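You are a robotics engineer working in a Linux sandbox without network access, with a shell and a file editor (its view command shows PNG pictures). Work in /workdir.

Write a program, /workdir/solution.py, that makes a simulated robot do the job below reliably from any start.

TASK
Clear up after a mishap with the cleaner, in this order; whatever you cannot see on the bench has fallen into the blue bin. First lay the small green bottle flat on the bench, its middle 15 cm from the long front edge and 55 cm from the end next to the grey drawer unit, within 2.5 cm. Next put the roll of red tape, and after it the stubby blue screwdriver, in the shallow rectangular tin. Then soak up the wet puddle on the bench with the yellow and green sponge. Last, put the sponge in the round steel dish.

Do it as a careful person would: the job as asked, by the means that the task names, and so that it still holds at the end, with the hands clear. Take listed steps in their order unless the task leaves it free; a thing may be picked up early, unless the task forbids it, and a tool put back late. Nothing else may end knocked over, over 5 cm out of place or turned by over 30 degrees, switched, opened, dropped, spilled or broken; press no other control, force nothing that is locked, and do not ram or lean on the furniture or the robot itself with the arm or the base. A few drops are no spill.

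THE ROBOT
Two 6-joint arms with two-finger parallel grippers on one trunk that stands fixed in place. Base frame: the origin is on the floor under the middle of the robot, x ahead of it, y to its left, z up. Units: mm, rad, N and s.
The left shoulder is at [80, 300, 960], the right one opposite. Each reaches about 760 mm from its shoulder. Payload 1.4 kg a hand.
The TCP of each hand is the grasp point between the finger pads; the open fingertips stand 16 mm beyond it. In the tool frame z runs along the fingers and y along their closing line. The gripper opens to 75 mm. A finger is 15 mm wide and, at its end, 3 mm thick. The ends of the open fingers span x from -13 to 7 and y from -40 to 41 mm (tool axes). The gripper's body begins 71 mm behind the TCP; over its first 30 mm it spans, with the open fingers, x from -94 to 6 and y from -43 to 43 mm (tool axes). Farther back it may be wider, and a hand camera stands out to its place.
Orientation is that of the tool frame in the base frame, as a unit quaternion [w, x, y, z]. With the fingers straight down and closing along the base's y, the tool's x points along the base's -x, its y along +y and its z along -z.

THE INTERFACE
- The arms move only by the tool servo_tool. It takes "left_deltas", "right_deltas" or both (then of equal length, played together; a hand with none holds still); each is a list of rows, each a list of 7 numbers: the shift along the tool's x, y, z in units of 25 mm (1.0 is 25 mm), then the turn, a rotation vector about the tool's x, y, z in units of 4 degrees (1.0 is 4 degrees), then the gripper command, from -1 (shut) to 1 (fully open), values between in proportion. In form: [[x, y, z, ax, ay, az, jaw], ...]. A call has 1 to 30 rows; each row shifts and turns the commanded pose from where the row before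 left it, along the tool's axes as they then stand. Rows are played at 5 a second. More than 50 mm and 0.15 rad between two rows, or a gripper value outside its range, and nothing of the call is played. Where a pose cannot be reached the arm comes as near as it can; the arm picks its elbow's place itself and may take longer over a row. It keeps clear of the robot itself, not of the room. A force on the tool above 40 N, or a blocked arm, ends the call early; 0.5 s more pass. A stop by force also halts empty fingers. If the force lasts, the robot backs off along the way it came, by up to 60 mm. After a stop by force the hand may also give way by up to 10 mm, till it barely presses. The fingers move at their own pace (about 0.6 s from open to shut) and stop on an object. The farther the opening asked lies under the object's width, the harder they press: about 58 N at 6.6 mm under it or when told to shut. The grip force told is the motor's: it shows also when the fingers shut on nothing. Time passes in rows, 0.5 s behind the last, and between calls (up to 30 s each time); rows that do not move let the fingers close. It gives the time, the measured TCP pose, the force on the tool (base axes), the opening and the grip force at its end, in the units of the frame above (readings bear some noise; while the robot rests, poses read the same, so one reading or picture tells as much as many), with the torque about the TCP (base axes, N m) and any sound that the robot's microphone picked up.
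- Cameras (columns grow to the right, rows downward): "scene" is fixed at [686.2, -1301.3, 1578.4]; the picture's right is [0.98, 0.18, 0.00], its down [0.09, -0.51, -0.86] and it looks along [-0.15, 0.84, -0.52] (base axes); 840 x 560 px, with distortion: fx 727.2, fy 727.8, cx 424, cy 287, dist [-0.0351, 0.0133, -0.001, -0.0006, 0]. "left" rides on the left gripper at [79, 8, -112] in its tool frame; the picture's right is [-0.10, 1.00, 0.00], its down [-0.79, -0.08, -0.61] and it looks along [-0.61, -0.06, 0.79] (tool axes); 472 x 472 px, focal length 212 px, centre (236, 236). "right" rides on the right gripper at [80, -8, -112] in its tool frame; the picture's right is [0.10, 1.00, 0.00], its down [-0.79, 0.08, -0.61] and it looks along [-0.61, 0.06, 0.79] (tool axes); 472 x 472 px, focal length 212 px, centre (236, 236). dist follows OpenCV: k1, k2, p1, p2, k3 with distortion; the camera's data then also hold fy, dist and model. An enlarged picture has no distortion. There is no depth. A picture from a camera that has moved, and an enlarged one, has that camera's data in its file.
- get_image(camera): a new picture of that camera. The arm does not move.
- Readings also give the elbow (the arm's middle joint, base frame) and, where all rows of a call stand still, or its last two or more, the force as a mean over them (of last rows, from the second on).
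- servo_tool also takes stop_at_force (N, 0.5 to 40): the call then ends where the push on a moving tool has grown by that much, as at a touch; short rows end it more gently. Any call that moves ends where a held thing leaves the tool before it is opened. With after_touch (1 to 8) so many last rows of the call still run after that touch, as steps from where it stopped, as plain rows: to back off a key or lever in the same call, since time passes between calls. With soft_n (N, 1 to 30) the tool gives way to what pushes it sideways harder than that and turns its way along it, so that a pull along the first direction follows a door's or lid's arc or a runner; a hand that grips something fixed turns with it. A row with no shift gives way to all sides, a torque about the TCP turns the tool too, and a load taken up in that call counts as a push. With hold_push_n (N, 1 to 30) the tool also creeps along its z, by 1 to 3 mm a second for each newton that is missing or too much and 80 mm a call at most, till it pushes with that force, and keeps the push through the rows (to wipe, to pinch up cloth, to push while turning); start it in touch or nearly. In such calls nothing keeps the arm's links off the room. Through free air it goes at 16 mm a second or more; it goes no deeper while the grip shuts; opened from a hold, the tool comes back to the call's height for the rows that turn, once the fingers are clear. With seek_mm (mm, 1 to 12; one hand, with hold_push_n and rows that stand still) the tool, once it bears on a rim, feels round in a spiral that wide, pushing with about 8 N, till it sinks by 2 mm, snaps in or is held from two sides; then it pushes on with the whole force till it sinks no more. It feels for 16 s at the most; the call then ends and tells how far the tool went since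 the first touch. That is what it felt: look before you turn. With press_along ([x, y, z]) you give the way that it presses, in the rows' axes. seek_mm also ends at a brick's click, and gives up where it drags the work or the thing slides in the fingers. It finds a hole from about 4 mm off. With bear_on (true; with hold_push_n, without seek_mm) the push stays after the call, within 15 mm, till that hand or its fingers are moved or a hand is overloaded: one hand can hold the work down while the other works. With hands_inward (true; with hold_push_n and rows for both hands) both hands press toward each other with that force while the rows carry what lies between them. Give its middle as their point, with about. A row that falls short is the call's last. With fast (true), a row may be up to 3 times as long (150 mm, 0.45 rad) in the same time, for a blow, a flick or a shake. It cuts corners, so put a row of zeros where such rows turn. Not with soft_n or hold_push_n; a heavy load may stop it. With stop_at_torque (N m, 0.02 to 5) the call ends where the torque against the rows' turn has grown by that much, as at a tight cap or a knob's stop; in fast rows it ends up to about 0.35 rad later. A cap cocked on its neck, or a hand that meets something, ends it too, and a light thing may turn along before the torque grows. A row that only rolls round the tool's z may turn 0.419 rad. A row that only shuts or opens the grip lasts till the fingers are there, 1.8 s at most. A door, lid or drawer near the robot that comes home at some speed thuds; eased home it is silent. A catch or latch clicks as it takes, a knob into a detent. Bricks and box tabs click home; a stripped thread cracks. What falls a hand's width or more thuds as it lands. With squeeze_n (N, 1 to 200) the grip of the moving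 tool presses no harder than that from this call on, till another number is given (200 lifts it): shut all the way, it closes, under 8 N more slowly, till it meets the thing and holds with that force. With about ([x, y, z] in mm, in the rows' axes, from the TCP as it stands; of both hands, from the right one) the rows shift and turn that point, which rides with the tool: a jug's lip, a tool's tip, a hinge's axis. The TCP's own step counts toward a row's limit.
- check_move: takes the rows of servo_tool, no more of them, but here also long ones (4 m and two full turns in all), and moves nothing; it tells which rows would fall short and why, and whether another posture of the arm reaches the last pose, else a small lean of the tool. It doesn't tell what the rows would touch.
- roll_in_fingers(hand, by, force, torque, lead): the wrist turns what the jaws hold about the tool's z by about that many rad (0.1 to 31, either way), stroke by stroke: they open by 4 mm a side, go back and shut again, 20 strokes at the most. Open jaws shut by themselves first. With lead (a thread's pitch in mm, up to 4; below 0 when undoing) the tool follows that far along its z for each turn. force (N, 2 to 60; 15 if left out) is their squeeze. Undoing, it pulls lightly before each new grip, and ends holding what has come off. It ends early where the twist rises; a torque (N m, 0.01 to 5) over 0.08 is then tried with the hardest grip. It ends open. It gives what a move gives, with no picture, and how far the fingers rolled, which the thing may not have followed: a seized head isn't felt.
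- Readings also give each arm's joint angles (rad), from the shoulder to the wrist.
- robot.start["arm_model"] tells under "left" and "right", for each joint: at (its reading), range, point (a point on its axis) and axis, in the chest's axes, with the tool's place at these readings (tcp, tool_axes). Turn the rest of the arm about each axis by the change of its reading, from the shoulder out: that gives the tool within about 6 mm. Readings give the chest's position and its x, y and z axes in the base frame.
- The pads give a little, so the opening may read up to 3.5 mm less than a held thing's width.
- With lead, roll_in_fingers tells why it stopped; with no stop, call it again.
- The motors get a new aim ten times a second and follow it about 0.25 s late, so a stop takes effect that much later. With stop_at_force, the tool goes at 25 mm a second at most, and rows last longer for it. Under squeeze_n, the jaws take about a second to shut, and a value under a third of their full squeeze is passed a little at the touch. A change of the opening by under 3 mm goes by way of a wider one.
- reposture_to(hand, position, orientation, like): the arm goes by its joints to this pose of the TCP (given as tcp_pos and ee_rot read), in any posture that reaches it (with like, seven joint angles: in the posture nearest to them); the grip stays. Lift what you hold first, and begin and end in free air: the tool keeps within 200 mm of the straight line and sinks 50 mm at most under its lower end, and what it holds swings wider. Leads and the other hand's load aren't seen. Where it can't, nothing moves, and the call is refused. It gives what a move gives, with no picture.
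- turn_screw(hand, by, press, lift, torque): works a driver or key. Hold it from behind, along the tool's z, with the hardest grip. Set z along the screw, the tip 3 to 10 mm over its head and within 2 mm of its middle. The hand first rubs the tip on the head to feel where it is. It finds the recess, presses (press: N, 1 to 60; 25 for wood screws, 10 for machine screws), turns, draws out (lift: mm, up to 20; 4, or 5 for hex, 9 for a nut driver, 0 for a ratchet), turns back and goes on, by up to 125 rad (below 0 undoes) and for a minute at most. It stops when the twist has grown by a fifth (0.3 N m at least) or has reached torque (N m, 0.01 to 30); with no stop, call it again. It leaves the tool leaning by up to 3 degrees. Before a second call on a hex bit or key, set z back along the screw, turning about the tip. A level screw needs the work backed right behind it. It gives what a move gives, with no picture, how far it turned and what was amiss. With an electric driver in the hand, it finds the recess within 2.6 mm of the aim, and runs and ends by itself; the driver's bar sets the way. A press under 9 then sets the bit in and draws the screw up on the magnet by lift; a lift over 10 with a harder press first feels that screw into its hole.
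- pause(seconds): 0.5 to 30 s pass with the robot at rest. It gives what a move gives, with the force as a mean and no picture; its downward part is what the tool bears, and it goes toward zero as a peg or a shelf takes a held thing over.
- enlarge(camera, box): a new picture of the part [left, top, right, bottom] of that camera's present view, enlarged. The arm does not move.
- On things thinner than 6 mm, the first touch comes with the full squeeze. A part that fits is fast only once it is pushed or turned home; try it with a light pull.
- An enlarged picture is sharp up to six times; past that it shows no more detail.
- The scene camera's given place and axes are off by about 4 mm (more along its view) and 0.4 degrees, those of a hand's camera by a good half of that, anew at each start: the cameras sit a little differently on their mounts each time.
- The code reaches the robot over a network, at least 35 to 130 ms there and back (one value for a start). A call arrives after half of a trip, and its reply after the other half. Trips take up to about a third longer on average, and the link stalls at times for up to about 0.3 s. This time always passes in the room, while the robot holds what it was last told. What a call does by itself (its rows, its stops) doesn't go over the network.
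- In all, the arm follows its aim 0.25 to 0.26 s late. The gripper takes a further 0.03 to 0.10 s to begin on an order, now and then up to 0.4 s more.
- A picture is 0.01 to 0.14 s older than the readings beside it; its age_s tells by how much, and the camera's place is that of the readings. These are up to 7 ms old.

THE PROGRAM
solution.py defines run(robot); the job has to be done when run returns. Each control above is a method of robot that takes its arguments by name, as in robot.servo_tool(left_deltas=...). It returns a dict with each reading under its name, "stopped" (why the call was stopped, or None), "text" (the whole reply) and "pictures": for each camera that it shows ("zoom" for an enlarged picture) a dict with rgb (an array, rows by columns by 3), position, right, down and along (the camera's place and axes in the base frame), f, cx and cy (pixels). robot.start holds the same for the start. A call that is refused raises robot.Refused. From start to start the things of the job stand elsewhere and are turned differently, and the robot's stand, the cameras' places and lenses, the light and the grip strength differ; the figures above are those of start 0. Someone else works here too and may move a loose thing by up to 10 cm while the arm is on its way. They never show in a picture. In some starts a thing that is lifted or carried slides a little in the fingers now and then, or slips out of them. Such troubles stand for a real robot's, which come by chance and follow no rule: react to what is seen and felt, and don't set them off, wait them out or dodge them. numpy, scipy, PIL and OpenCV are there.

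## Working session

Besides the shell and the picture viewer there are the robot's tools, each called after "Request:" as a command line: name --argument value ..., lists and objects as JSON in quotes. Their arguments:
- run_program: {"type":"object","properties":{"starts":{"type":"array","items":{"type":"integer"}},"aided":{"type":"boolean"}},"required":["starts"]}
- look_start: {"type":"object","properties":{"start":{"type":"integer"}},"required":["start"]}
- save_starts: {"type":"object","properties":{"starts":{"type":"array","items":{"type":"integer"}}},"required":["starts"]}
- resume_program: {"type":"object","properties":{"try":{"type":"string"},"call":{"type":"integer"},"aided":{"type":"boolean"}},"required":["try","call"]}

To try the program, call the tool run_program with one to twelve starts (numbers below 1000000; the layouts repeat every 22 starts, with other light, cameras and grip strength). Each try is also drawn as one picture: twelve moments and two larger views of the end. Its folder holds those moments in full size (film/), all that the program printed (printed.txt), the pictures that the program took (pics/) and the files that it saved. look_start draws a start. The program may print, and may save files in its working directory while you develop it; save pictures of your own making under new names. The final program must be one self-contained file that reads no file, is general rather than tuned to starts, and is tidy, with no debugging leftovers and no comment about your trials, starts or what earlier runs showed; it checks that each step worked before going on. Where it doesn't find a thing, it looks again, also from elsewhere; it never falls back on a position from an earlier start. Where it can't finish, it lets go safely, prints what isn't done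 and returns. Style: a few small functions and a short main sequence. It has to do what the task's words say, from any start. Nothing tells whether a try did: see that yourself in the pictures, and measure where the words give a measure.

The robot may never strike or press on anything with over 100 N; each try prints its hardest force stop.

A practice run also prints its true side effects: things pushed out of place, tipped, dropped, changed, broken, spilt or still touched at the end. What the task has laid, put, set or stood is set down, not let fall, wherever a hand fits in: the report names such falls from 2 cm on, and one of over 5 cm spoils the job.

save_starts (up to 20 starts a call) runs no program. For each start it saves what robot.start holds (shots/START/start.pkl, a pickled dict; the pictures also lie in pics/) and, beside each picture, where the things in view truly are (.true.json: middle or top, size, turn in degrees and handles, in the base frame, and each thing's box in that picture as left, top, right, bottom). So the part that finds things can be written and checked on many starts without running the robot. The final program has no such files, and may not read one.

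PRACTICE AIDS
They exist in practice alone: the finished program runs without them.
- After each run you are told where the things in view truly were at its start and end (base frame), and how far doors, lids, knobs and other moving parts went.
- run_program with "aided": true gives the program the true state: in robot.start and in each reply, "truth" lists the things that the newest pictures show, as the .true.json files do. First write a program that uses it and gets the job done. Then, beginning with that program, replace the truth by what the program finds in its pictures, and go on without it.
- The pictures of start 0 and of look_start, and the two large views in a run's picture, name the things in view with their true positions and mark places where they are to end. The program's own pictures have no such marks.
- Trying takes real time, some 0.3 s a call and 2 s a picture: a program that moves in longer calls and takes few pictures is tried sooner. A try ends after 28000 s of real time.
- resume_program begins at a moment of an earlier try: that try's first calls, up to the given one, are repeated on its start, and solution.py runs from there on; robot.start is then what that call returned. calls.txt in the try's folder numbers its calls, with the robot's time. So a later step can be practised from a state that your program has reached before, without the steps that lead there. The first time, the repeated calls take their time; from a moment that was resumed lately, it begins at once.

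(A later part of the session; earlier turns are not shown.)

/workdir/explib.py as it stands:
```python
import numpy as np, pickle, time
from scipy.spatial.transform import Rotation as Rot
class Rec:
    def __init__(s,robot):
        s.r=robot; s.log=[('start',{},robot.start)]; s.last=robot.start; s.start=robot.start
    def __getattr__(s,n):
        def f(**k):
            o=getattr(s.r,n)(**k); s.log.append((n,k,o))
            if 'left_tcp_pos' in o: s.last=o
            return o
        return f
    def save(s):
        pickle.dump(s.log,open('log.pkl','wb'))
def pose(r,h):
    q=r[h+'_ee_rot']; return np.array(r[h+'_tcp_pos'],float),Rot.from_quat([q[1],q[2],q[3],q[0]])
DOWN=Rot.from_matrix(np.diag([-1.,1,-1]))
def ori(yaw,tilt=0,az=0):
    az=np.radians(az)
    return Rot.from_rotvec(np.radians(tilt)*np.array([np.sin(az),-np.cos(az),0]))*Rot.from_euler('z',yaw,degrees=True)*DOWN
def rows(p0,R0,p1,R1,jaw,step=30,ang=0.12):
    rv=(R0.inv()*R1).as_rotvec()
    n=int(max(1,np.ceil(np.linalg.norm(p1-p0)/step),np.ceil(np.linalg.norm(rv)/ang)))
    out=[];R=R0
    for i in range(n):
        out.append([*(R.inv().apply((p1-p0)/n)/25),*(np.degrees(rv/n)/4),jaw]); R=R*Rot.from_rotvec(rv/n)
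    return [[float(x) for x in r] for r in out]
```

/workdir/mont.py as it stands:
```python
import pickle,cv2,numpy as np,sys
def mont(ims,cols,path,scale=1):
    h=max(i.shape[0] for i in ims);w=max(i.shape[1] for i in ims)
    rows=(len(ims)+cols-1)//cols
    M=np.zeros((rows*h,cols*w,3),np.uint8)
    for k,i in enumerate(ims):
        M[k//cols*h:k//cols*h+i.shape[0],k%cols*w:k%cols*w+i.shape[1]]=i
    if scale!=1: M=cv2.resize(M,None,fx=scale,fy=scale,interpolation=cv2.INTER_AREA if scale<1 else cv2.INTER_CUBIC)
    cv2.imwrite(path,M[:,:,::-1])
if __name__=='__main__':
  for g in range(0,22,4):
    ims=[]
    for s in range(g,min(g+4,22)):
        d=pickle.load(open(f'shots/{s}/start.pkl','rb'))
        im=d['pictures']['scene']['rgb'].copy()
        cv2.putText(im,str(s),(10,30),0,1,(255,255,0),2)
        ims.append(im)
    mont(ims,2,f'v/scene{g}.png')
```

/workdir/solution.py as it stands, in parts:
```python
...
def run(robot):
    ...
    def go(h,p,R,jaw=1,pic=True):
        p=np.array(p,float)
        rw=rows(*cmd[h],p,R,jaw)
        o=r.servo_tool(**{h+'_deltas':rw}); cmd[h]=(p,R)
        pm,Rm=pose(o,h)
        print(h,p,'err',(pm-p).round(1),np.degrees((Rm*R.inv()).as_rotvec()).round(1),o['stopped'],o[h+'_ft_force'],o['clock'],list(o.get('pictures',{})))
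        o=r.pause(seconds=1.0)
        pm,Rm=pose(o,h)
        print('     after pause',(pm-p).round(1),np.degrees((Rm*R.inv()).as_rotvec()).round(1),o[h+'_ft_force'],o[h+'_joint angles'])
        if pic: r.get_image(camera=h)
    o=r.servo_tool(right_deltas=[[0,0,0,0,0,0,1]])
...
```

View /workdir/v/a.png

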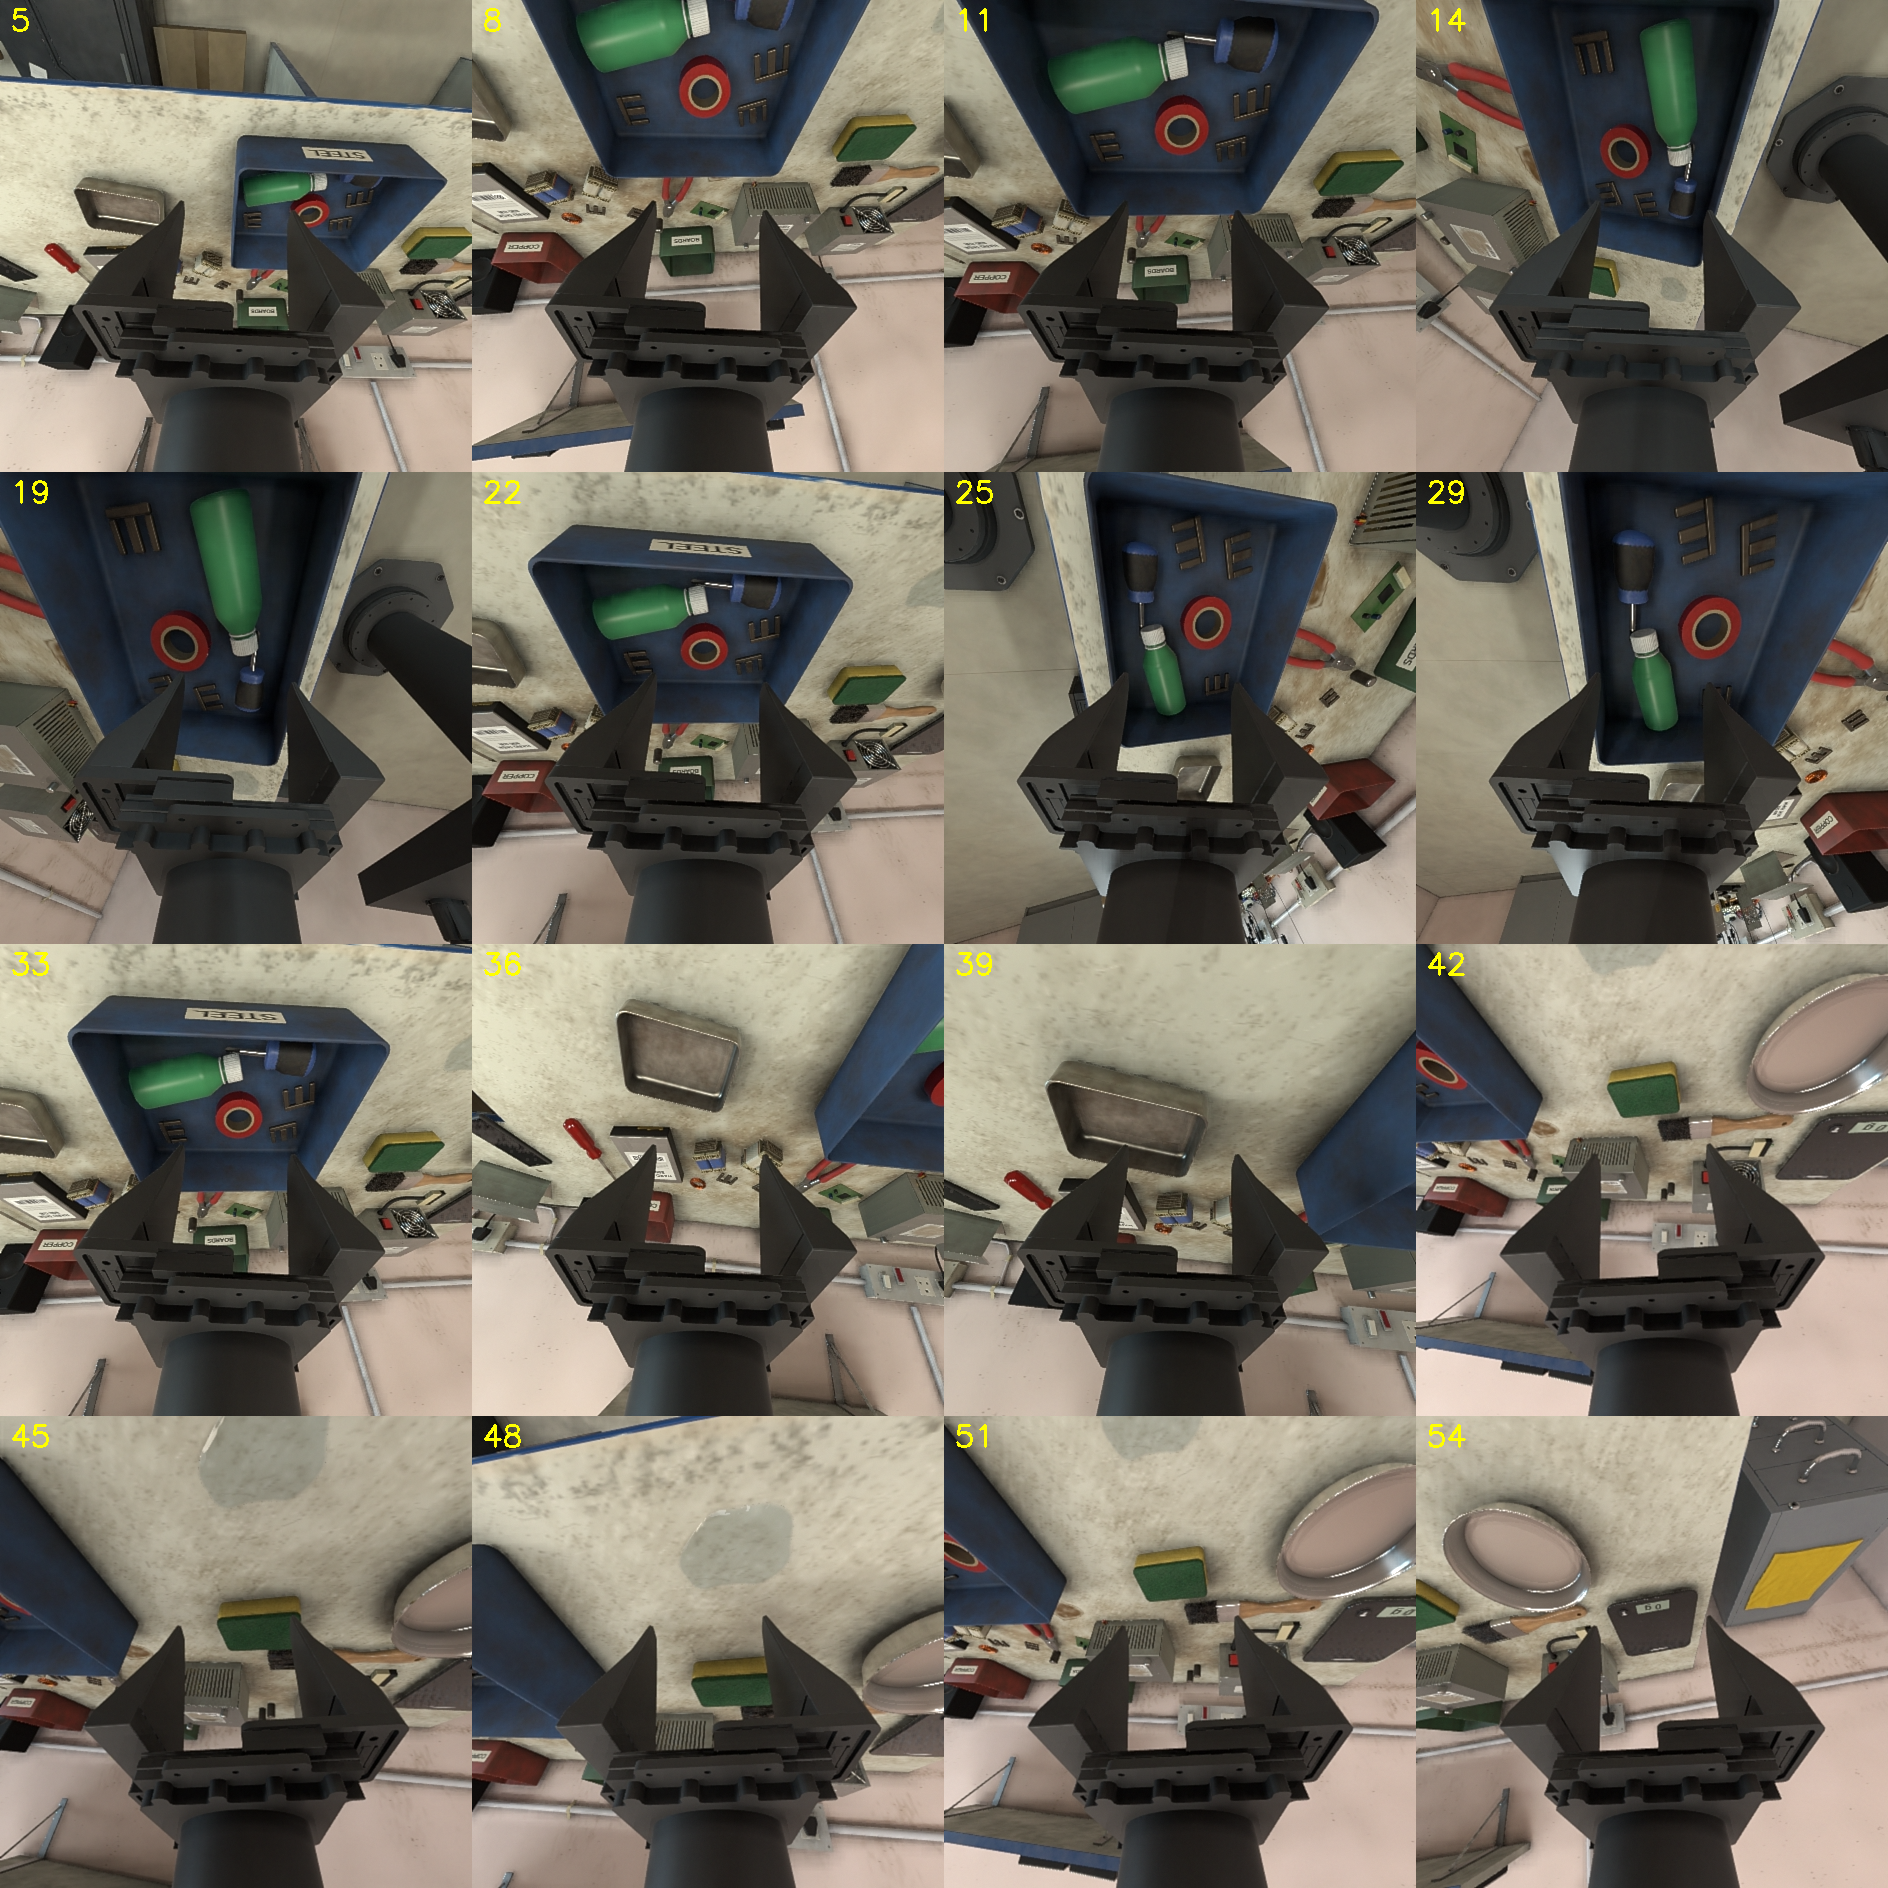

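```bash
cd /workdir; python3 - <<'E'
import pickle,cv2
from mont import mont
L=pickle.load(open('runs/003_start0/log.pkl','rb'))
ims=[]
for i,(n,k,o) in enumerate(L):
    if n=='enlarge' and k['camera']=='scene':
        ims.append(o['pictures']['zoom']['rgb'])
mont(ims,2,'v/a.png')
print(L[22][2]['truth'])
E
```

```text
[{'name': 'cleaner bottle', 'centre': [534.0, -229.0, 786.0], 'size': [44.0, 44.0, 113.0], 'yaw': -166.0, 'tilt': 90, 'foot_top_z': [757.0, 815.0]}, {'name': 'wide bench top', 'top': [650.0, -120.0, 760.0], 'size': [1240.0, 380.0], 'yaw': -90.0}, {'name': 'insulating tape', 'centre': [591.0, -168.0, 773.0], 'size': [62.0, 62.0, 19.0], 'yaw': -90.0, 'tilt': 0, 'foot_top_z': [764.0, 783.0]}, {'name': 'cleaner tin', 'centre': [603.0, -484.0, 776.0], 'size': [125.0, 92.0, 32.0], 'yaw': -100.0, 'tilt': 0, 'foot_top_z': [760.0, 792.0]}, {'name': 'stubby screwdriver', 'centre': [510.0, -140.0, 780.0], 'size': [95.0, 36.0, 33.0], 'yaw': -90.0, 'tilt': 0, 'foot_top_z': [764.0, 797.0], 'handles': [[510.0, -114.0, 780.0]]}, {'name': 'sponge', 'centre': [658.0, 113.0, 776.0], 'corners': [[691.0, 70.0, 763.0], [685.0, 160.0, 763.0], [625.0, 156.0, 763.0], [631.0, 66.0, 777.0]], 'top_z': 792.0}, {'name': 'screw dish', 'centre': [616.0, 317.0, 781.0], 'size': [150.0, 146.0, 42.0], 'yaw': -5.0, 'tilt': 0, 'foot_top_z': [760.0, 802.0]}, {'name': 'bottle cap', 'centre': [521.0, -179.0, 786.0], 'size': [26.0, 26.0, 16.0], 'yaw': -166.0, 'tilt': 90, 'foot_top_z': [769.0, 803.0]}, {'name': 'steel bin', 'centre': [570.0, -180.0, 802.0], 'size': [240.0, 200.0, 85.0], 'yaw': -90.0, 'tilt': 0, 'foot_top_z': [760.0, 845.0]}, {'name': 'core offcut', 'centre': [564.0, -90.0, 767.0], 'size': [40.0, 32.0, 6.0], 'yaw': 109.0, 'tilt': 0, 'foot_top_z': [764.0, 770.0]}, {'name': 'core offcut',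 'centre': [624.0, -96.0, 767.0], 'size': [40.0, 32.0, 6.0], 'yaw': -71.0, 'tilt': 0, 'foot_top_z': [764.0, 770.0]}, {'name': 'core offcut', 'centre': [625.0, -261.0, 767.0], 'size': [40.0, 32.0, 6.0], 'yaw': 8.0, 'tilt': 0, 'foot_top_z': [764.0, 770.0]}, {'name': 'pliers', 'centre': [804.0, -228.0, 768.0], 'size': [173.0, 40.0, 16.0], 'yaw': -15.0, 'tilt': 1, 'foot_top_z': [758.0, 777.0], 'handles': [[767.0, -210.0, 767.0]]}, {'name': 'choke core', 'centre': [756.0, -347.0, 778.0], 'size': [39.0, 22.0, 51.0], 'yaw': -125.0, 'tilt': 90, 'foot_top_z': [767.0, 789.0]}, {'name': 'copper coil', 'centre': [766.0, -339.0, 778.0], 'size': [24.0, 36.0, 51.0], 'yaw': -125.0, 'tilt': 90, 'foot_top_z': [760.0, 796.0]}, {'name': 'copper coil', 'centre': [752.0, -360.0, 778.0], 'size': [24.0, 36.0, 51.0], 'yaw': -125.0, 'tilt': 90, 'foot_top_z': [760.0, 796.0]}]
```

View /workdir/v/a.png

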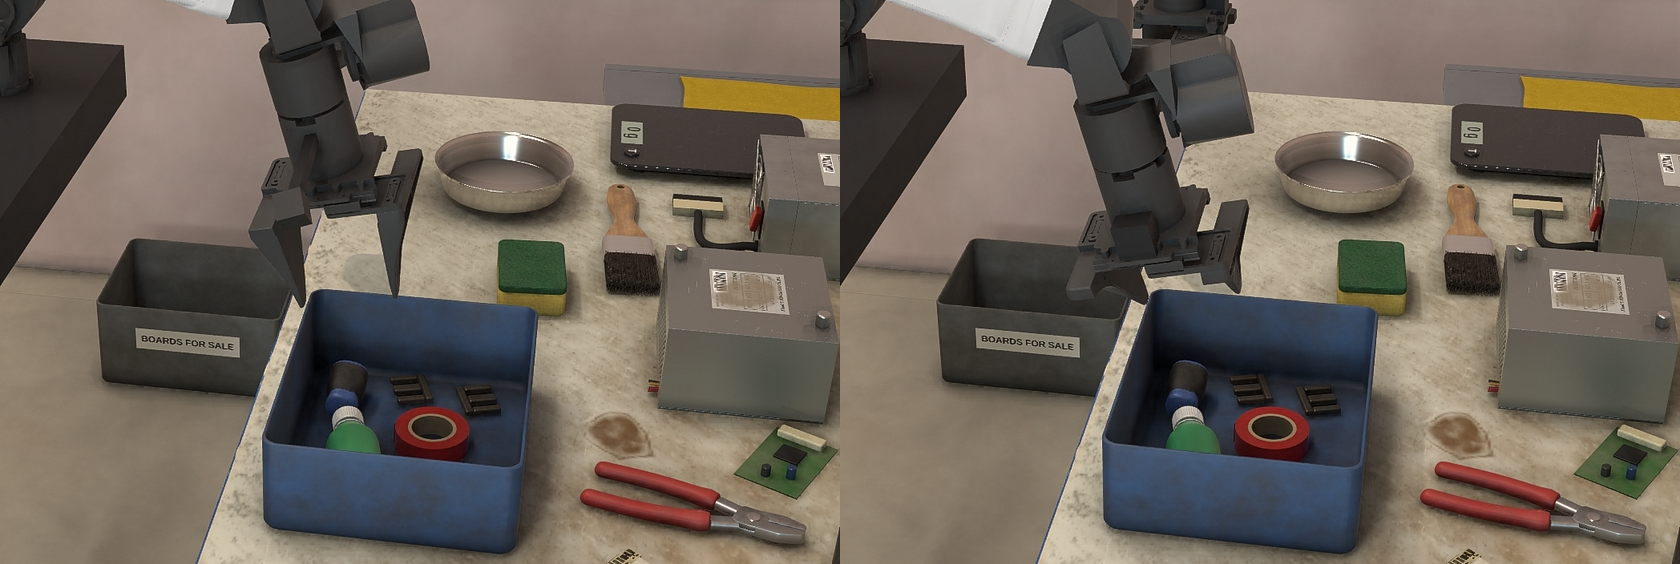

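```bash
cd /workdir; cat > tools.py <<'E'
import pickle,cv2,numpy as np
from mont import mont
from scipy.spatial.transform import Rotation as Rot
def camR(c): return np.array([c['right'],c['down'],c['along']],float)
def proj(c,P):
    q=(np.asarray(P,float)-c['position'])@camR(c).T
    z=np.maximum(q[...,2:],1e-3)
    xy=q[...,:2]/z
    if 'dist' in c:
        k1,k2,p1,p2,k3=c['dist'];x,y=xy[...,0],xy[...,1];r=x*x+y*y;g=1+k1*r+k2*r*r
        xy=np.stack([x*g+2*p1*x*y+p2*(r+2*x*x),y*g+p1*(r+2*y*y)+2*p2*x*y],-1)
    return xy*[c['f'],c.get('fy',c['f'])]+[c['cx'],c['cy']]
def rect(cx,cy,z,a,b,yaw,r=0,n=60):
    pts=[]
    for k,(sx,sy) in enumerate([(1,1),(-1,1),(-1,-1),(1,-1)]):
        for t in np.linspace(0,np.pi/2,5)+k*np.pi/2:
            pts.append([sx*(a/2-r)+r*np.cos(t),sy*(b/2-r)+r*np.sin(t)])
    pts=np.array(pts+pts[:1]); s=np.r_[0,np.cumsum(np.linalg.norm(np.diff(pts,axis=0),axis=1))]
    u=np.linspace(0,s[-1],n); p=np.c_[np.interp(u,s,pts[:,0]),np.interp(u,s,pts[:,1])]
    c,s=np.cos(np.radians(yaw)),np.sin(np.radians(yaw))
    return np.c_[p@np.array([[c,s],[-s,c]])+[cx,cy],np.full(n,z)]
def circ(cx,cy,z,r,n=40):
    t=np.linspace(0,2*np.pi,n);return np.c_[cx+r*np.cos(t),cy+r*np.sin(t),np.full(n,z)]
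def draw(im,c,P,col=(255,255,0),s=1):
    q=(np.asarray(P,float)-c['position'])@camR(c).T
    u=proj(c,P)*s
    for a,b,za,zb in zip(u[:-1],u[1:],q[:-1,2],q[1:,2]):
        if za>10 and zb>10 and np.abs(np.r_[a,b]).max()<5000: cv2.line(im,tuple(((a-.5)*16).astype(int)),tuple(((b-.5)*16).astype(int)),col,1,cv2.LINE_AA,4)
def model(T):
    out=[]
    for t in T:
        n=t['name']; c=t.get('centre')
        if n=='steel bin':
            out.append(rect(c[0],c[1],845,240,200,t['yaw'],12,120))
            x,y=c[0]-140,c[1]+760
            out.append(np.linspace([x,y-1400,760],[x,y,760],50)); out.append(np.linspace([x,y,760],[x+600,y,760],30))
        if n=='cleaner tin': out.append(rect(c[0],c[1],792,125,92,t['yaw'],12))
        if n=='screw dish': out.append(circ(c[0],c[1],802,74))
        if n=='insulating tape': out.append(circ(c[0],c[1],t['foot_top_z'][1],31))
        if n=='sponge':
            k=np.array(t['corners']);k[:,2]=792;out.append(np.r_[k,k[:1]])
    return out
E
python3 - <<'E'
from tools import *
L=pickle.load(open('runs/003_start0/log.pkl','rb'))
T=L[0][2]['truth']
ims=[]
for i,(n,k,o) in enumerate(L):
    if n=='get_image' and k['camera']!='scene' and i in (5,11,14,22,25,36,42,54):
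        c=o['pictures'][k['camera']]; im=c['rgb'].copy()
        for P in model(T): draw(im,c,P)
        cv2.putText(im,str(i),(10,30),0,1,(255,255,0),2); ims.append(im)
mont(ims,4,'v/a.png')
E
```

```text
(no output)
```

View /workdir/v/a.png

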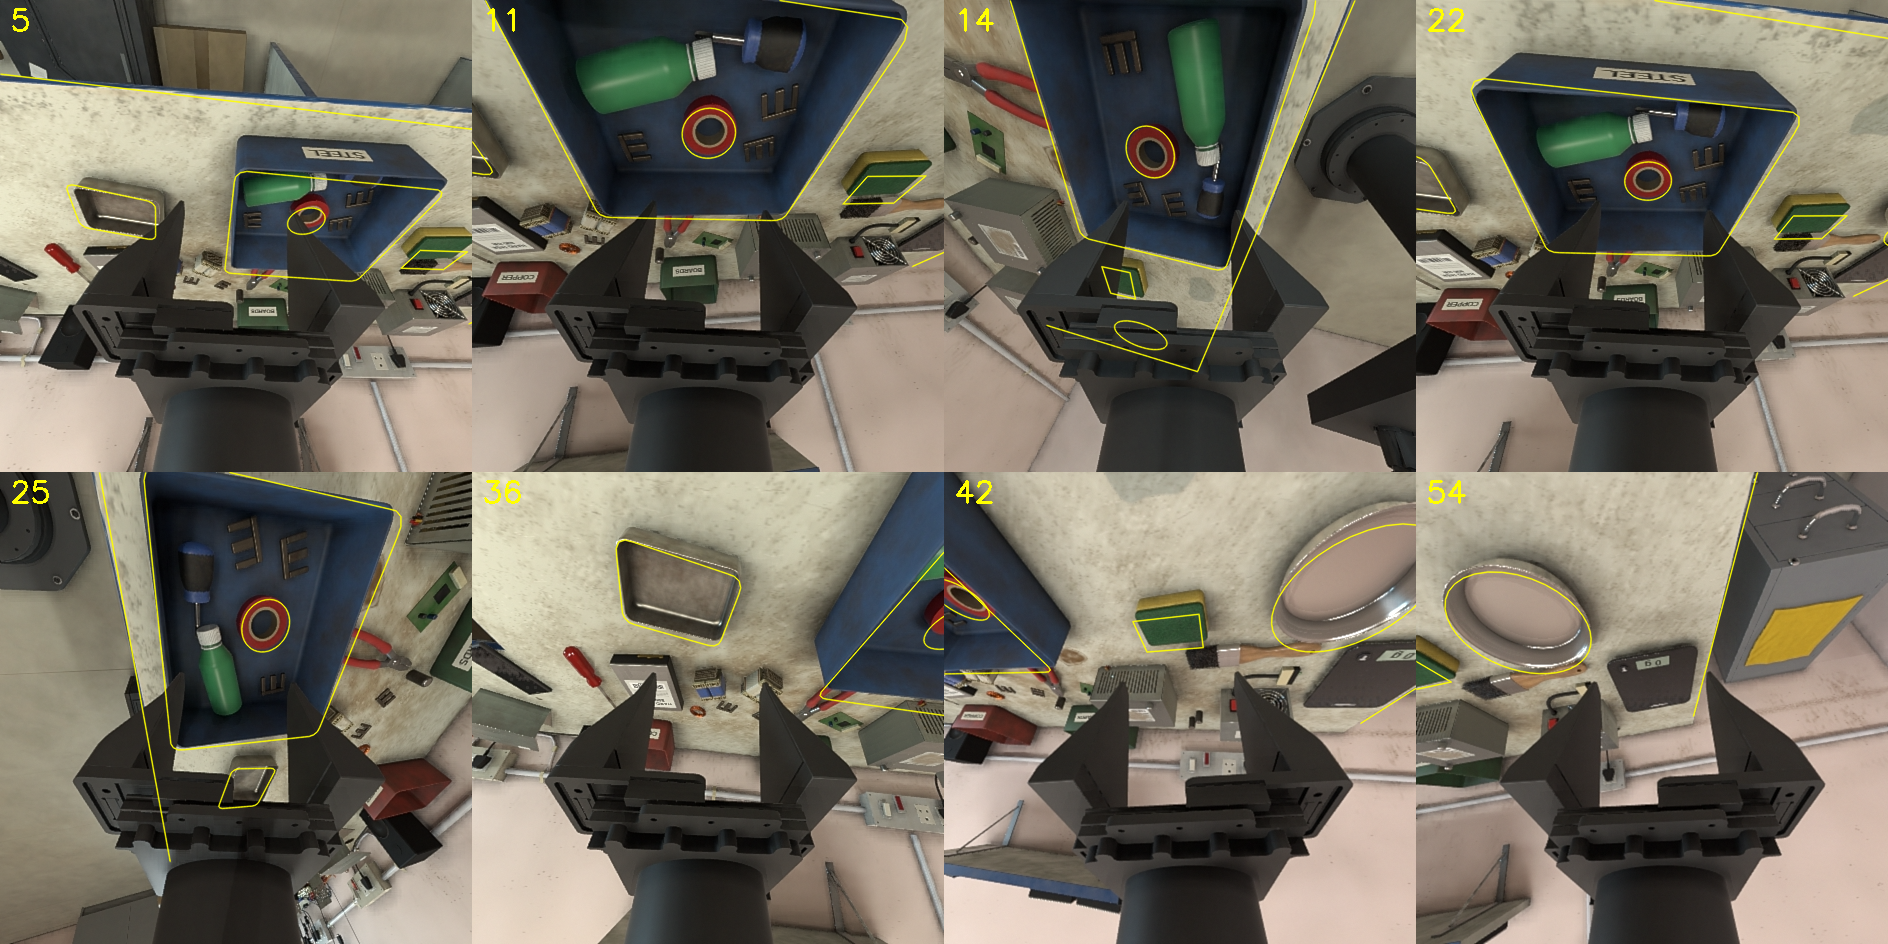

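```bash
cd /workdir; cat explib.py > solution.py; cat >> solution.py <<'E'
def run(robot):
    r=Rec(robot)
    T={t['name']:t for t in robot.start['truth']}
    B=np.array(T['steel bin']['centre']);B[2]=0
    cmd={h:pose(r.last,h) for h in ('left','right')}
    def go(h,p,yaw,extra=0,jaw=1,pic=True):
        p=np.array(p,float)
        sh=np.array([60,300 if h=='left' else -300])
        d=p[:2]-sh; az=np.degrees(np.arctan2(d[1],d[0]))
        for tilt in range(0,70,2):
            R=ori(yaw+az,tilt,az); w=p+R.apply([-44,0,-240])
            rr=np.linalg.norm(w[:2]-sh)-20; hh=w[2]-960; D=np.hypot(rr,hh)
            if D<500:
                fore=np.arctan2(hh,rr)-np.arccos((252**2+D*D-264**2)/(2*252*D))
                if np.radians(90-tilt)+fore<1.48: break
        R=ori(yaw+az,tilt+extra,az)
        rw=rows(*cmd[h],p,R,jaw)
        o=r.servo_tool(**{h+'_deltas':rw}); cmd[h]=(p,R)
        pm,Rm=pose(o,h)
        if pic: r.get_image(camera=h)
    go('right',B+[-100,-120,940],0)
    go('right',B+[-40,0,940],0)
    go('right',B+[-10,0,940],-85)
    go('right',B+[-10,0,880],-85)
    go('right',B+[-10,0,940],0,10)
    go('right',B+[-10,0,940],70)
    go('right',B+[-10,0,880],70)
    go('right',B+[-30,210,930],0)
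    go('right',B+[-30,230,860],-50)
    go('right',B+[-30,0,940],0,pic=False)
    go('right',B+[-30,-280,920],0)
    go('right',B+[-30,-300,860],0)
    go('left',B+[-40,320,930],0)
    go('left',B+[20,260,880],0)
    go('left',B+[-60,300,860],0)
    go('left',B+[-60,480,930],0)
    go('left',B+[-60,660,880],0)
    go('left',B+[-90,720,820],0)
    r.save()
E
```

```text
(no output)
```

Request:
run_program --starts '[1,4,6,7,9,16]' --aided true

```text
start 1: the program ran to its end; ended at 36 s after 35 calls; force stops 0; side effects: none; picture: runs/004_start1/film.png
truly, at the start (base frame, mm): cleaner bottle middle [484.0, -229.0, 786.0], turned -166.0 degrees; insulating tape middle [541.0, -168.0, 773.0], turned -90.0 degrees; cleaner tin middle [510.0, -471.0, 776.0], turned 146.0 degrees; stubby screwdriver middle [460.0, -140.0, 780.0], turned -90.0 degrees; sponge middle [619.0, 39.0, 776.0]; screw dish middle [478.0, 295.0, 781.0], turned 92.0 degrees; bottle cap middle [471.0, -179.0, 786.0], turned -166.0 degrees; steel bin middle [520.0, -180.0, 802.0], turned -90.0 degrees; core offcut middle [575.0, -261.0, 767.0], turned 8.0 degrees; core offcut middle [514.0, -90.0, 767.0], turned 109.0 degrees; choke core middle [706.0, -347.0, 778.0], turned -125.0 degrees; copper coil middle [702.0, -360.0, 778.0], turned -125.0 degrees; dust brush middle [700.0, 230.0, 768.0], turned -86.0 degrees; copper coil middle [716.0, -339.0, 778.0], turned -125.0 degrees; steel yoke middle [731.0, -365.0, 778.0], turned -125.0 degrees; copper coil middle [715.0, -429.0, 778.0], turned -70.0 degrees
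truly, at the end (base frame, mm): cleaner bottle middle [484.0, -229.0, 786.0], turned -166.0 degrees; insulating tape middle [541.0, -168.0, 773.0], turned -90.0 degrees; cleaner tin middle [510.0, -471.0, 776.0], turned 146.0 degrees; sponge middle [619.0, 39.0, 776.0]; screw dish middle [478.0, 295.0, 781.0], turned 92.0 degrees; choke core middle [715.0, -442.0, 778.0], turned -70.0 degrees; core offcut middle [575.0, -261.0, 767.0], turned 8.0 degrees; copper coil middle [715.0, -429.0, 778.0], turned -70.0 degrees; copper coil middle [723.0, -452.0, 778.0], turned -70.0 degrees; copper coil middle [702.0, -360.0, 778.0], turned -125.0 degrees; choke core middle [706.0, -347.0, 778.0], turned -125.0 degrees; steel yoke middle [744.0, -431.0, 778.0], turned -70.0 degrees; copper coil middle [716.0, -339.0, 778.0], turned -125.0 degrees; steel yoke middle [731.0, -365.0, 778.0], turned -125.0 degrees; hard disk middle [750.0, -555.0, 773.0], turned -84.0 degrees; steel bin middle [520.0, -180.0, 802.0], turned -90.0 degrees
truly, parts that move: scrap scale tare button slides from 0 (shut) to 2 (open) mm: -0 at the start, -0 to -0 on the way, -0 at the end

start 4: the program ran to its end; ended at 36 s after 35 calls; force stops 0; side effects: none; picture: runs/004_start4/film.png
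truly, at the start (base frame, mm): cleaner bottle middle [434.0, -179.0, 786.0], turned -166.0 degrees; wide bench top top [550.0, -70.0, 760.0], turned -90.0 degrees; insulating tape middle [491.0, -118.0, 773.0], turned -90.0 degrees; cleaner tin middle [526.0, -332.0, 776.0], turned -82.0 degrees; stubby screwdriver middle [410.0, -90.0, 780.0], turned -90.0 degrees; sponge middle [591.0, 75.0, 776.0]; screw dish middle [397.0, 353.0, 781.0], turned 17.0 degrees; core offcut middle [525.0, -211.0, 767.0], turned 8.0 degrees; bottle cap middle [421.0, -129.0, 786.0], turned -166.0 degrees; steel bin middle [470.0, -130.0, 802.0], turned -90.0 degrees; copper coil middle [652.0, -310.0, 778.0], turned -125.0 degrees; choke core middle [656.0, -297.0, 778.0], turned -125.0 degrees; dust brush middle [650.0, 280.0, 768.0], turned -86.0 degrees; copper coil middle [666.0, -289.0, 778.0], turned -125.0 degrees; core offcut middle [464.0, -40.0, 767.0], turned 109.0 degrees; copper coil middle [665.0, -379.0, 778.0], turned -70.0 degrees
truly, at the end (base frame, mm): cleaner bottle middle [434.0, -179.0, 786.0], turned -166.0 degrees; wide bench top top [550.0, -70.0, 760.0], turned -90.0 degrees; insulating tape middle [491.0, -118.0, 773.0], turned -90.0 degrees; cleaner tin middle [526.0, -332.0, 776.0], turned -82.0 degrees; stubby screwdriver middle [410.0, -90.0, 780.0], turned -90.0 degrees; sponge middle [591.0, 75.0, 776.0]; screw dish middle [397.0, 353.0, 781.0], turned 17.0 degrees; choke core middle [665.0, -392.0, 778.0], turned -70.0 degrees; copper coil middle [665.0, -379.0, 778.0], turned -70.0 degrees; copper coil middle [673.0, -402.0, 778.0], turned -70.0 degrees; core offcut middle [525.0, -211.0, 767.0], turned 8.0 degrees; copper coil middle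 [652.0, -310.0, 778.0], turned -125.0 degrees; choke core middle [656.0, -297.0, 778.0], turned -125.0 degrees; steel yoke middle [694.0, -381.0, 778.0], turned -70.0 degrees; copper coil middle [666.0, -289.0, 778.0], turned -125.0 degrees; steel yoke middle [681.0, -315.0, 778.0], turned -125.0 degrees
truly, parts that move: scrap scale tare button slides from 0 (shut) to 2 (open) mm: -0 at the start, -0 to -0 on the way, -0 at the end

start 6: the program ran to its end; ended at 35 s after 35 calls; force stops 0; side effects: none; picture: runs/004_start6/film.png
truly, at the start (base frame, mm): cleaner bottle middle [484.0, -179.0, 786.0], turned -166.0 degrees; insulating tape middle [541.0, -118.0, 773.0], turned -90.0 degrees; cleaner tin middle [473.0, -377.0, 776.0], turned 173.0 degrees; stubby screwdriver middle [460.0, -90.0, 780.0], turned -90.0 degrees; sponge middle [644.0, 67.0, 776.0]; screw dish middle [528.0, 433.0, 781.0], turned 171.0 degrees; bottle cap middle [471.0, -129.0, 786.0], turned -166.0 degrees; core offcut middle [575.0, -211.0, 767.0], turned 8.0 degrees; steel bin middle [520.0, -130.0, 802.0], turned -90.0 degrees; core offcut middle [514.0, -40.0, 767.0], turned 109.0 degrees; copper coil middle [702.0, -310.0, 778.0], turned -125.0 degrees; choke core middle [706.0, -297.0, 778.0], turned -125.0 degrees; dust brush middle [700.0, 280.0, 768.0], turned -86.0 degrees; core offcut middle [574.0, -46.0, 767.0], turned -71.0 degrees; copper coil middle [716.0, -289.0, 778.0], turned -125.0 degrees; copper coil middle [715.0, -379.0, 778.0], turned -70.0 degrees
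truly, at the end (base frame, mm): cleaner bottle middle [484.0, -179.0, 786.0], turned -166.0 degrees; insulating tape middle [541.0, -118.0, 773.0], turned -90.0 degrees; cleaner tin middle [473.0, -377.0, 776.0], turned 173.0 degrees; stubby screwdriver middle [460.0, -90.0, 780.0], turned -90.0 degrees; sponge middle [644.0, 67.0, 776.0]; screw dish middle [528.0, 433.0, 781.0], turned 171.0 degrees; choke core middle [715.0, -392.0, 778.0], turned -70.0 degrees; copper coil middle [715.0, -379.0, 778.0], turned -70.0 degrees; copper coil middle [723.0, -402.0, 778.0], turned -70.0 degrees; copper coil middle [702.0, -310.0, 778.0], turned -125.0 degrees; choke core middle [706.0, -297.0, 778.0], turned -125.0 degrees; steel yoke middle [744.0, -381.0, 778.0], turned -70.0 degrees; copper coil middle [716.0, -289.0, 778.0], turned -125.0 degrees; steel yoke middle [731.0, -315.0, 778.0], turned -125.0 degrees; hard disk middle [750.0, -505.0, 773.0], turned -84.0 degrees; scrap scale tare button middle [704.0, 460.0, 779.0], slid to -0.0 (shut 0.0, open 2.0)
truly, parts that move: scrap scale tare button slides from 0 (shut) to 2 (open) mm: -0 at the start, -0 to -0 on the way, -0 at the end

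start 7: the program ran to its end; ended at 38 s after 35 calls; force stops 0; side effects: none; picture: runs/004_start7/film.png
truly, at the start (base frame, mm): cleaner bottle middle [534.0, -229.0, 786.0], turned -166.0 degrees; insulating tape middle [591.0, -168.0, 773.0], turned -90.0 degrees; cleaner tin middle [499.0, -388.0, 776.0], turned 41.0 degrees; stubby screwdriver middle [510.0, -140.0, 780.0], turned -90.0 degrees; sponge middle [688.0, 18.0, 776.0]; screw dish middle [619.0, 375.0, 781.0], turned 97.0 degrees; bottle cap middle [521.0, -179.0, 786.0], turned -166.0 degrees; steel bin middle [570.0, -180.0, 802.0], turned -90.0 degrees; core offcut middle [625.0, -261.0, 767.0], turned 8.0 degrees; core offcut middle [564.0, -90.0, 767.0], turned 109.0 degrees; core offcut middle [624.0, -96.0, 767.0], turned -71.0 degrees; choke core middle [756.0, -347.0, 778.0], turned -125.0 degrees; copper coil middle [752.0, -360.0, 778.0], turned -125.0 degrees; dust brush middle [750.0, 230.0, 768.0], turned -86.0 degrees; copper coil middle [766.0, -339.0, 778.0], turned -125.0 degrees; steel yoke middle [781.0, -365.0, 778.0], turned -125.0 degrees
truly, at the end (base frame, mm): cleaner bottle middle [534.0, -229.0, 786.0], turned -166.0 degrees; insulating tape middle [591.0, -168.0, 773.0], turned -90.0 degrees; cleaner tin middle [499.0, -388.0, 776.0], turned 41.0 degrees; stubby screwdriver middle [510.0, -140.0, 780.0], turned -90.0 degrees; sponge middle [688.0, 18.0, 776.0]; screw dish middle [619.0, 375.0, 781.0], turned 97.0 degrees; choke core middle [765.0, -442.0, 778.0], turned -70.0 degrees; copper coil middle [765.0, -429.0, 778.0], turned -70.0 degrees; copper coil middle [773.0, -452.0, 778.0], turned -70.0 degrees; copper coil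 middle [752.0, -360.0, 778.0], turned -125.0 degrees; choke core middle [756.0, -347.0, 778.0], turned -125.0 degrees; steel yoke middle [794.0, -431.0, 778.0], turned -70.0 degrees; copper coil middle [766.0, -339.0, 778.0], turned -125.0 degrees; steel yoke middle [781.0, -365.0, 778.0], turned -125.0 degrees; hard disk middle [800.0, -555.0, 773.0], turned -84.0 degrees; scrap scale tare button middle [754.0, 410.0, 779.0], slid to -0.0 (shut 0.0, open 2.0)
truly, parts that move: scrap scale tare button slides from 0 (shut) to 2 (open) mm: -0 at the start, -0 to -0 on the way, -0 at the end

start 9: the program ran to its end; ended at 38 s after 35 calls; force stops 0; side effects: none; picture: runs/004_start9/film.png
truly, at the start (base frame, mm): cleaner bottle middle [434.0, -229.0, 786.0], turned -166.0 degrees; insulating tape middle [491.0, -168.0, 773.0], turned -90.0 degrees; cleaner tin middle [480.0, -546.0, 776.0], turned -68.0 degrees; stubby screwdriver middle [410.0, -140.0, 780.0], turned -90.0 degrees; sponge middle [596.0, 52.0, 776.0]; screw dish middle [496.0, 314.0, 781.0], turned -58.0 degrees; bottle cap middle [421.0, -179.0, 786.0], turned -166.0 degrees; steel bin middle [470.0, -180.0, 802.0], turned -90.0 degrees; core offcut middle [525.0, -261.0, 767.0], turned 8.0 degrees; core offcut middle [464.0, -90.0, 767.0], turned 109.0 degrees; core offcut middle [524.0, -96.0, 767.0], turned -71.0 degrees; choke core middle [656.0, -347.0, 778.0], turned -125.0 degrees; copper coil middle [652.0, -360.0, 778.0], turned -125.0 degrees; dust brush middle [650.0, 230.0, 768.0], turned -86.0 degrees; copper coil middle [666.0, -339.0, 778.0], turned -125.0 degrees; steel yoke middle [681.0, -365.0, 778.0], turned -125.0 degrees
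truly, at the end (base frame, mm): cleaner bottle middle [434.0, -229.0, 786.0], turned -166.0 degrees; insulating tape middle [491.0, -168.0, 773.0], turned -90.0 degrees; cleaner tin middle [480.0, -546.0, 776.0], turned -68.0 degrees; sponge middle [596.0, 52.0, 776.0]; screw dish middle [496.0, 314.0, 781.0], turned -58.0 degrees; choke core middle [665.0, -442.0, 778.0], turned -70.0 degrees; copper coil middle [665.0, -429.0, 778.0], turned -70.0 degrees; core offcut middle [525.0, -261.0, 767.0], turned 8.0 degrees; copper coil middle [673.0, -452.0, 778.0], turned -70.0 degrees; copper coil middle [652.0, -360.0, 778.0], turned -125.0 degrees; choke core middle [656.0, -347.0, 778.0], turned -125.0 degrees; steel yoke middle [694.0, -431.0, 778.0], turned -70.0 degrees; copper coil middle [666.0, -339.0, 778.0], turned -125.0 degrees; steel yoke middle [681.0, -365.0, 778.0], turned -125.0 degrees; hard disk middle [700.0, -555.0, 773.0], turned -84.0 degrees; scrap scale tare button middle [654.0, 410.0, 779.0], slid to -0.0 (shut 0.0, open 2.0)
truly, parts that move: scrap scale tare button slides from 0 (shut) to 2 (open) mm: -0 at the start, -0 to -0 on the way, -0 at the end

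start 16: the program ran to its end; ended at 35 s after 35 calls; force stops 0; side effects: none; picture: runs/004_start16/film.png
truly, at the start (base frame, mm): cleaner bottle middle [484.0, -279.0, 786.0], turned -166.0 degrees; insulating tape middle [541.0, -218.0, 773.0], turned -90.0 degrees; cleaner tin middle [566.0, -542.0, 776.0], turned 159.0 degrees; stubby screwdriver middle [460.0, -190.0, 780.0], turned -90.0 degrees; sponge middle [643.0, -9.0, 776.0]; screw dish middle [544.0, 269.0, 781.0], turned -73.0 degrees; bottle cap middle [471.0, -229.0, 786.0], turned -166.0 degrees; steel bin middle [520.0, -230.0, 802.0], turned -90.0 degrees; core offcut middle [575.0, -311.0, 767.0], turned 8.0 degrees; core offcut middle [514.0, -140.0, 767.0], turned 109.0 degrees; core offcut middle [574.0, -146.0, 767.0], turned -71.0 degrees; choke core middle [706.0, -397.0, 778.0], turned -125.0 degrees; copper coil middle [702.0, -410.0, 778.0], turned -125.0 degrees; dust brush middle [700.0, 180.0, 768.0], turned -86.0 degrees; copper coil middle [716.0, -389.0, 778.0], turned -125.0 degrees; pliers middle [754.0, -278.0, 768.0], turned -15.0 degrees
truly, at the end (base frame, mm): cleaner bottle middle [484.0, -279.0, 786.0], turned -166.0 degrees; insulating tape middle [541.0, -218.0, 773.0], turned -90.0 degrees; cleaner tin middle [566.0, -542.0, 776.0], turned 159.0 degrees; stubby screwdriver middle [460.0, -190.0, 780.0], turned -90.0 degrees; sponge middle [643.0, -9.0, 776.0]; screw dish middle [544.0, 269.0, 781.0], turned -73.0 degrees; choke core middle [715.0, -492.0, 778.0], turned -70.0 degrees; copper coil middle [715.0, -479.0, 778.0], turned -70.0 degrees; copper coil middle [723.0, -502.0, 778.0], turned -70.0 degrees; copper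 coil middle [702.0, -410.0, 778.0], turned -125.0 degrees; choke core middle [706.0, -397.0, 778.0], turned -125.0 degrees; steel yoke middle [744.0, -481.0, 778.0], turned -70.0 degrees; copper coil middle [716.0, -389.0, 778.0], turned -125.0 degrees; steel yoke middle [731.0, -415.0, 778.0], turned -125.0 degrees; hard disk middle [750.0, -605.0, 773.0], turned -84.0 degrees; scrap scale tare button middle [704.0, 360.0, 779.0], slid to -0.0 (shut 0.0, open 2.0)
truly, parts that move: scrap scale tare button slides from 0 (shut) to 2 (open) mm: -0 at the start, -0 to -0 on the way, -0 at the end
```

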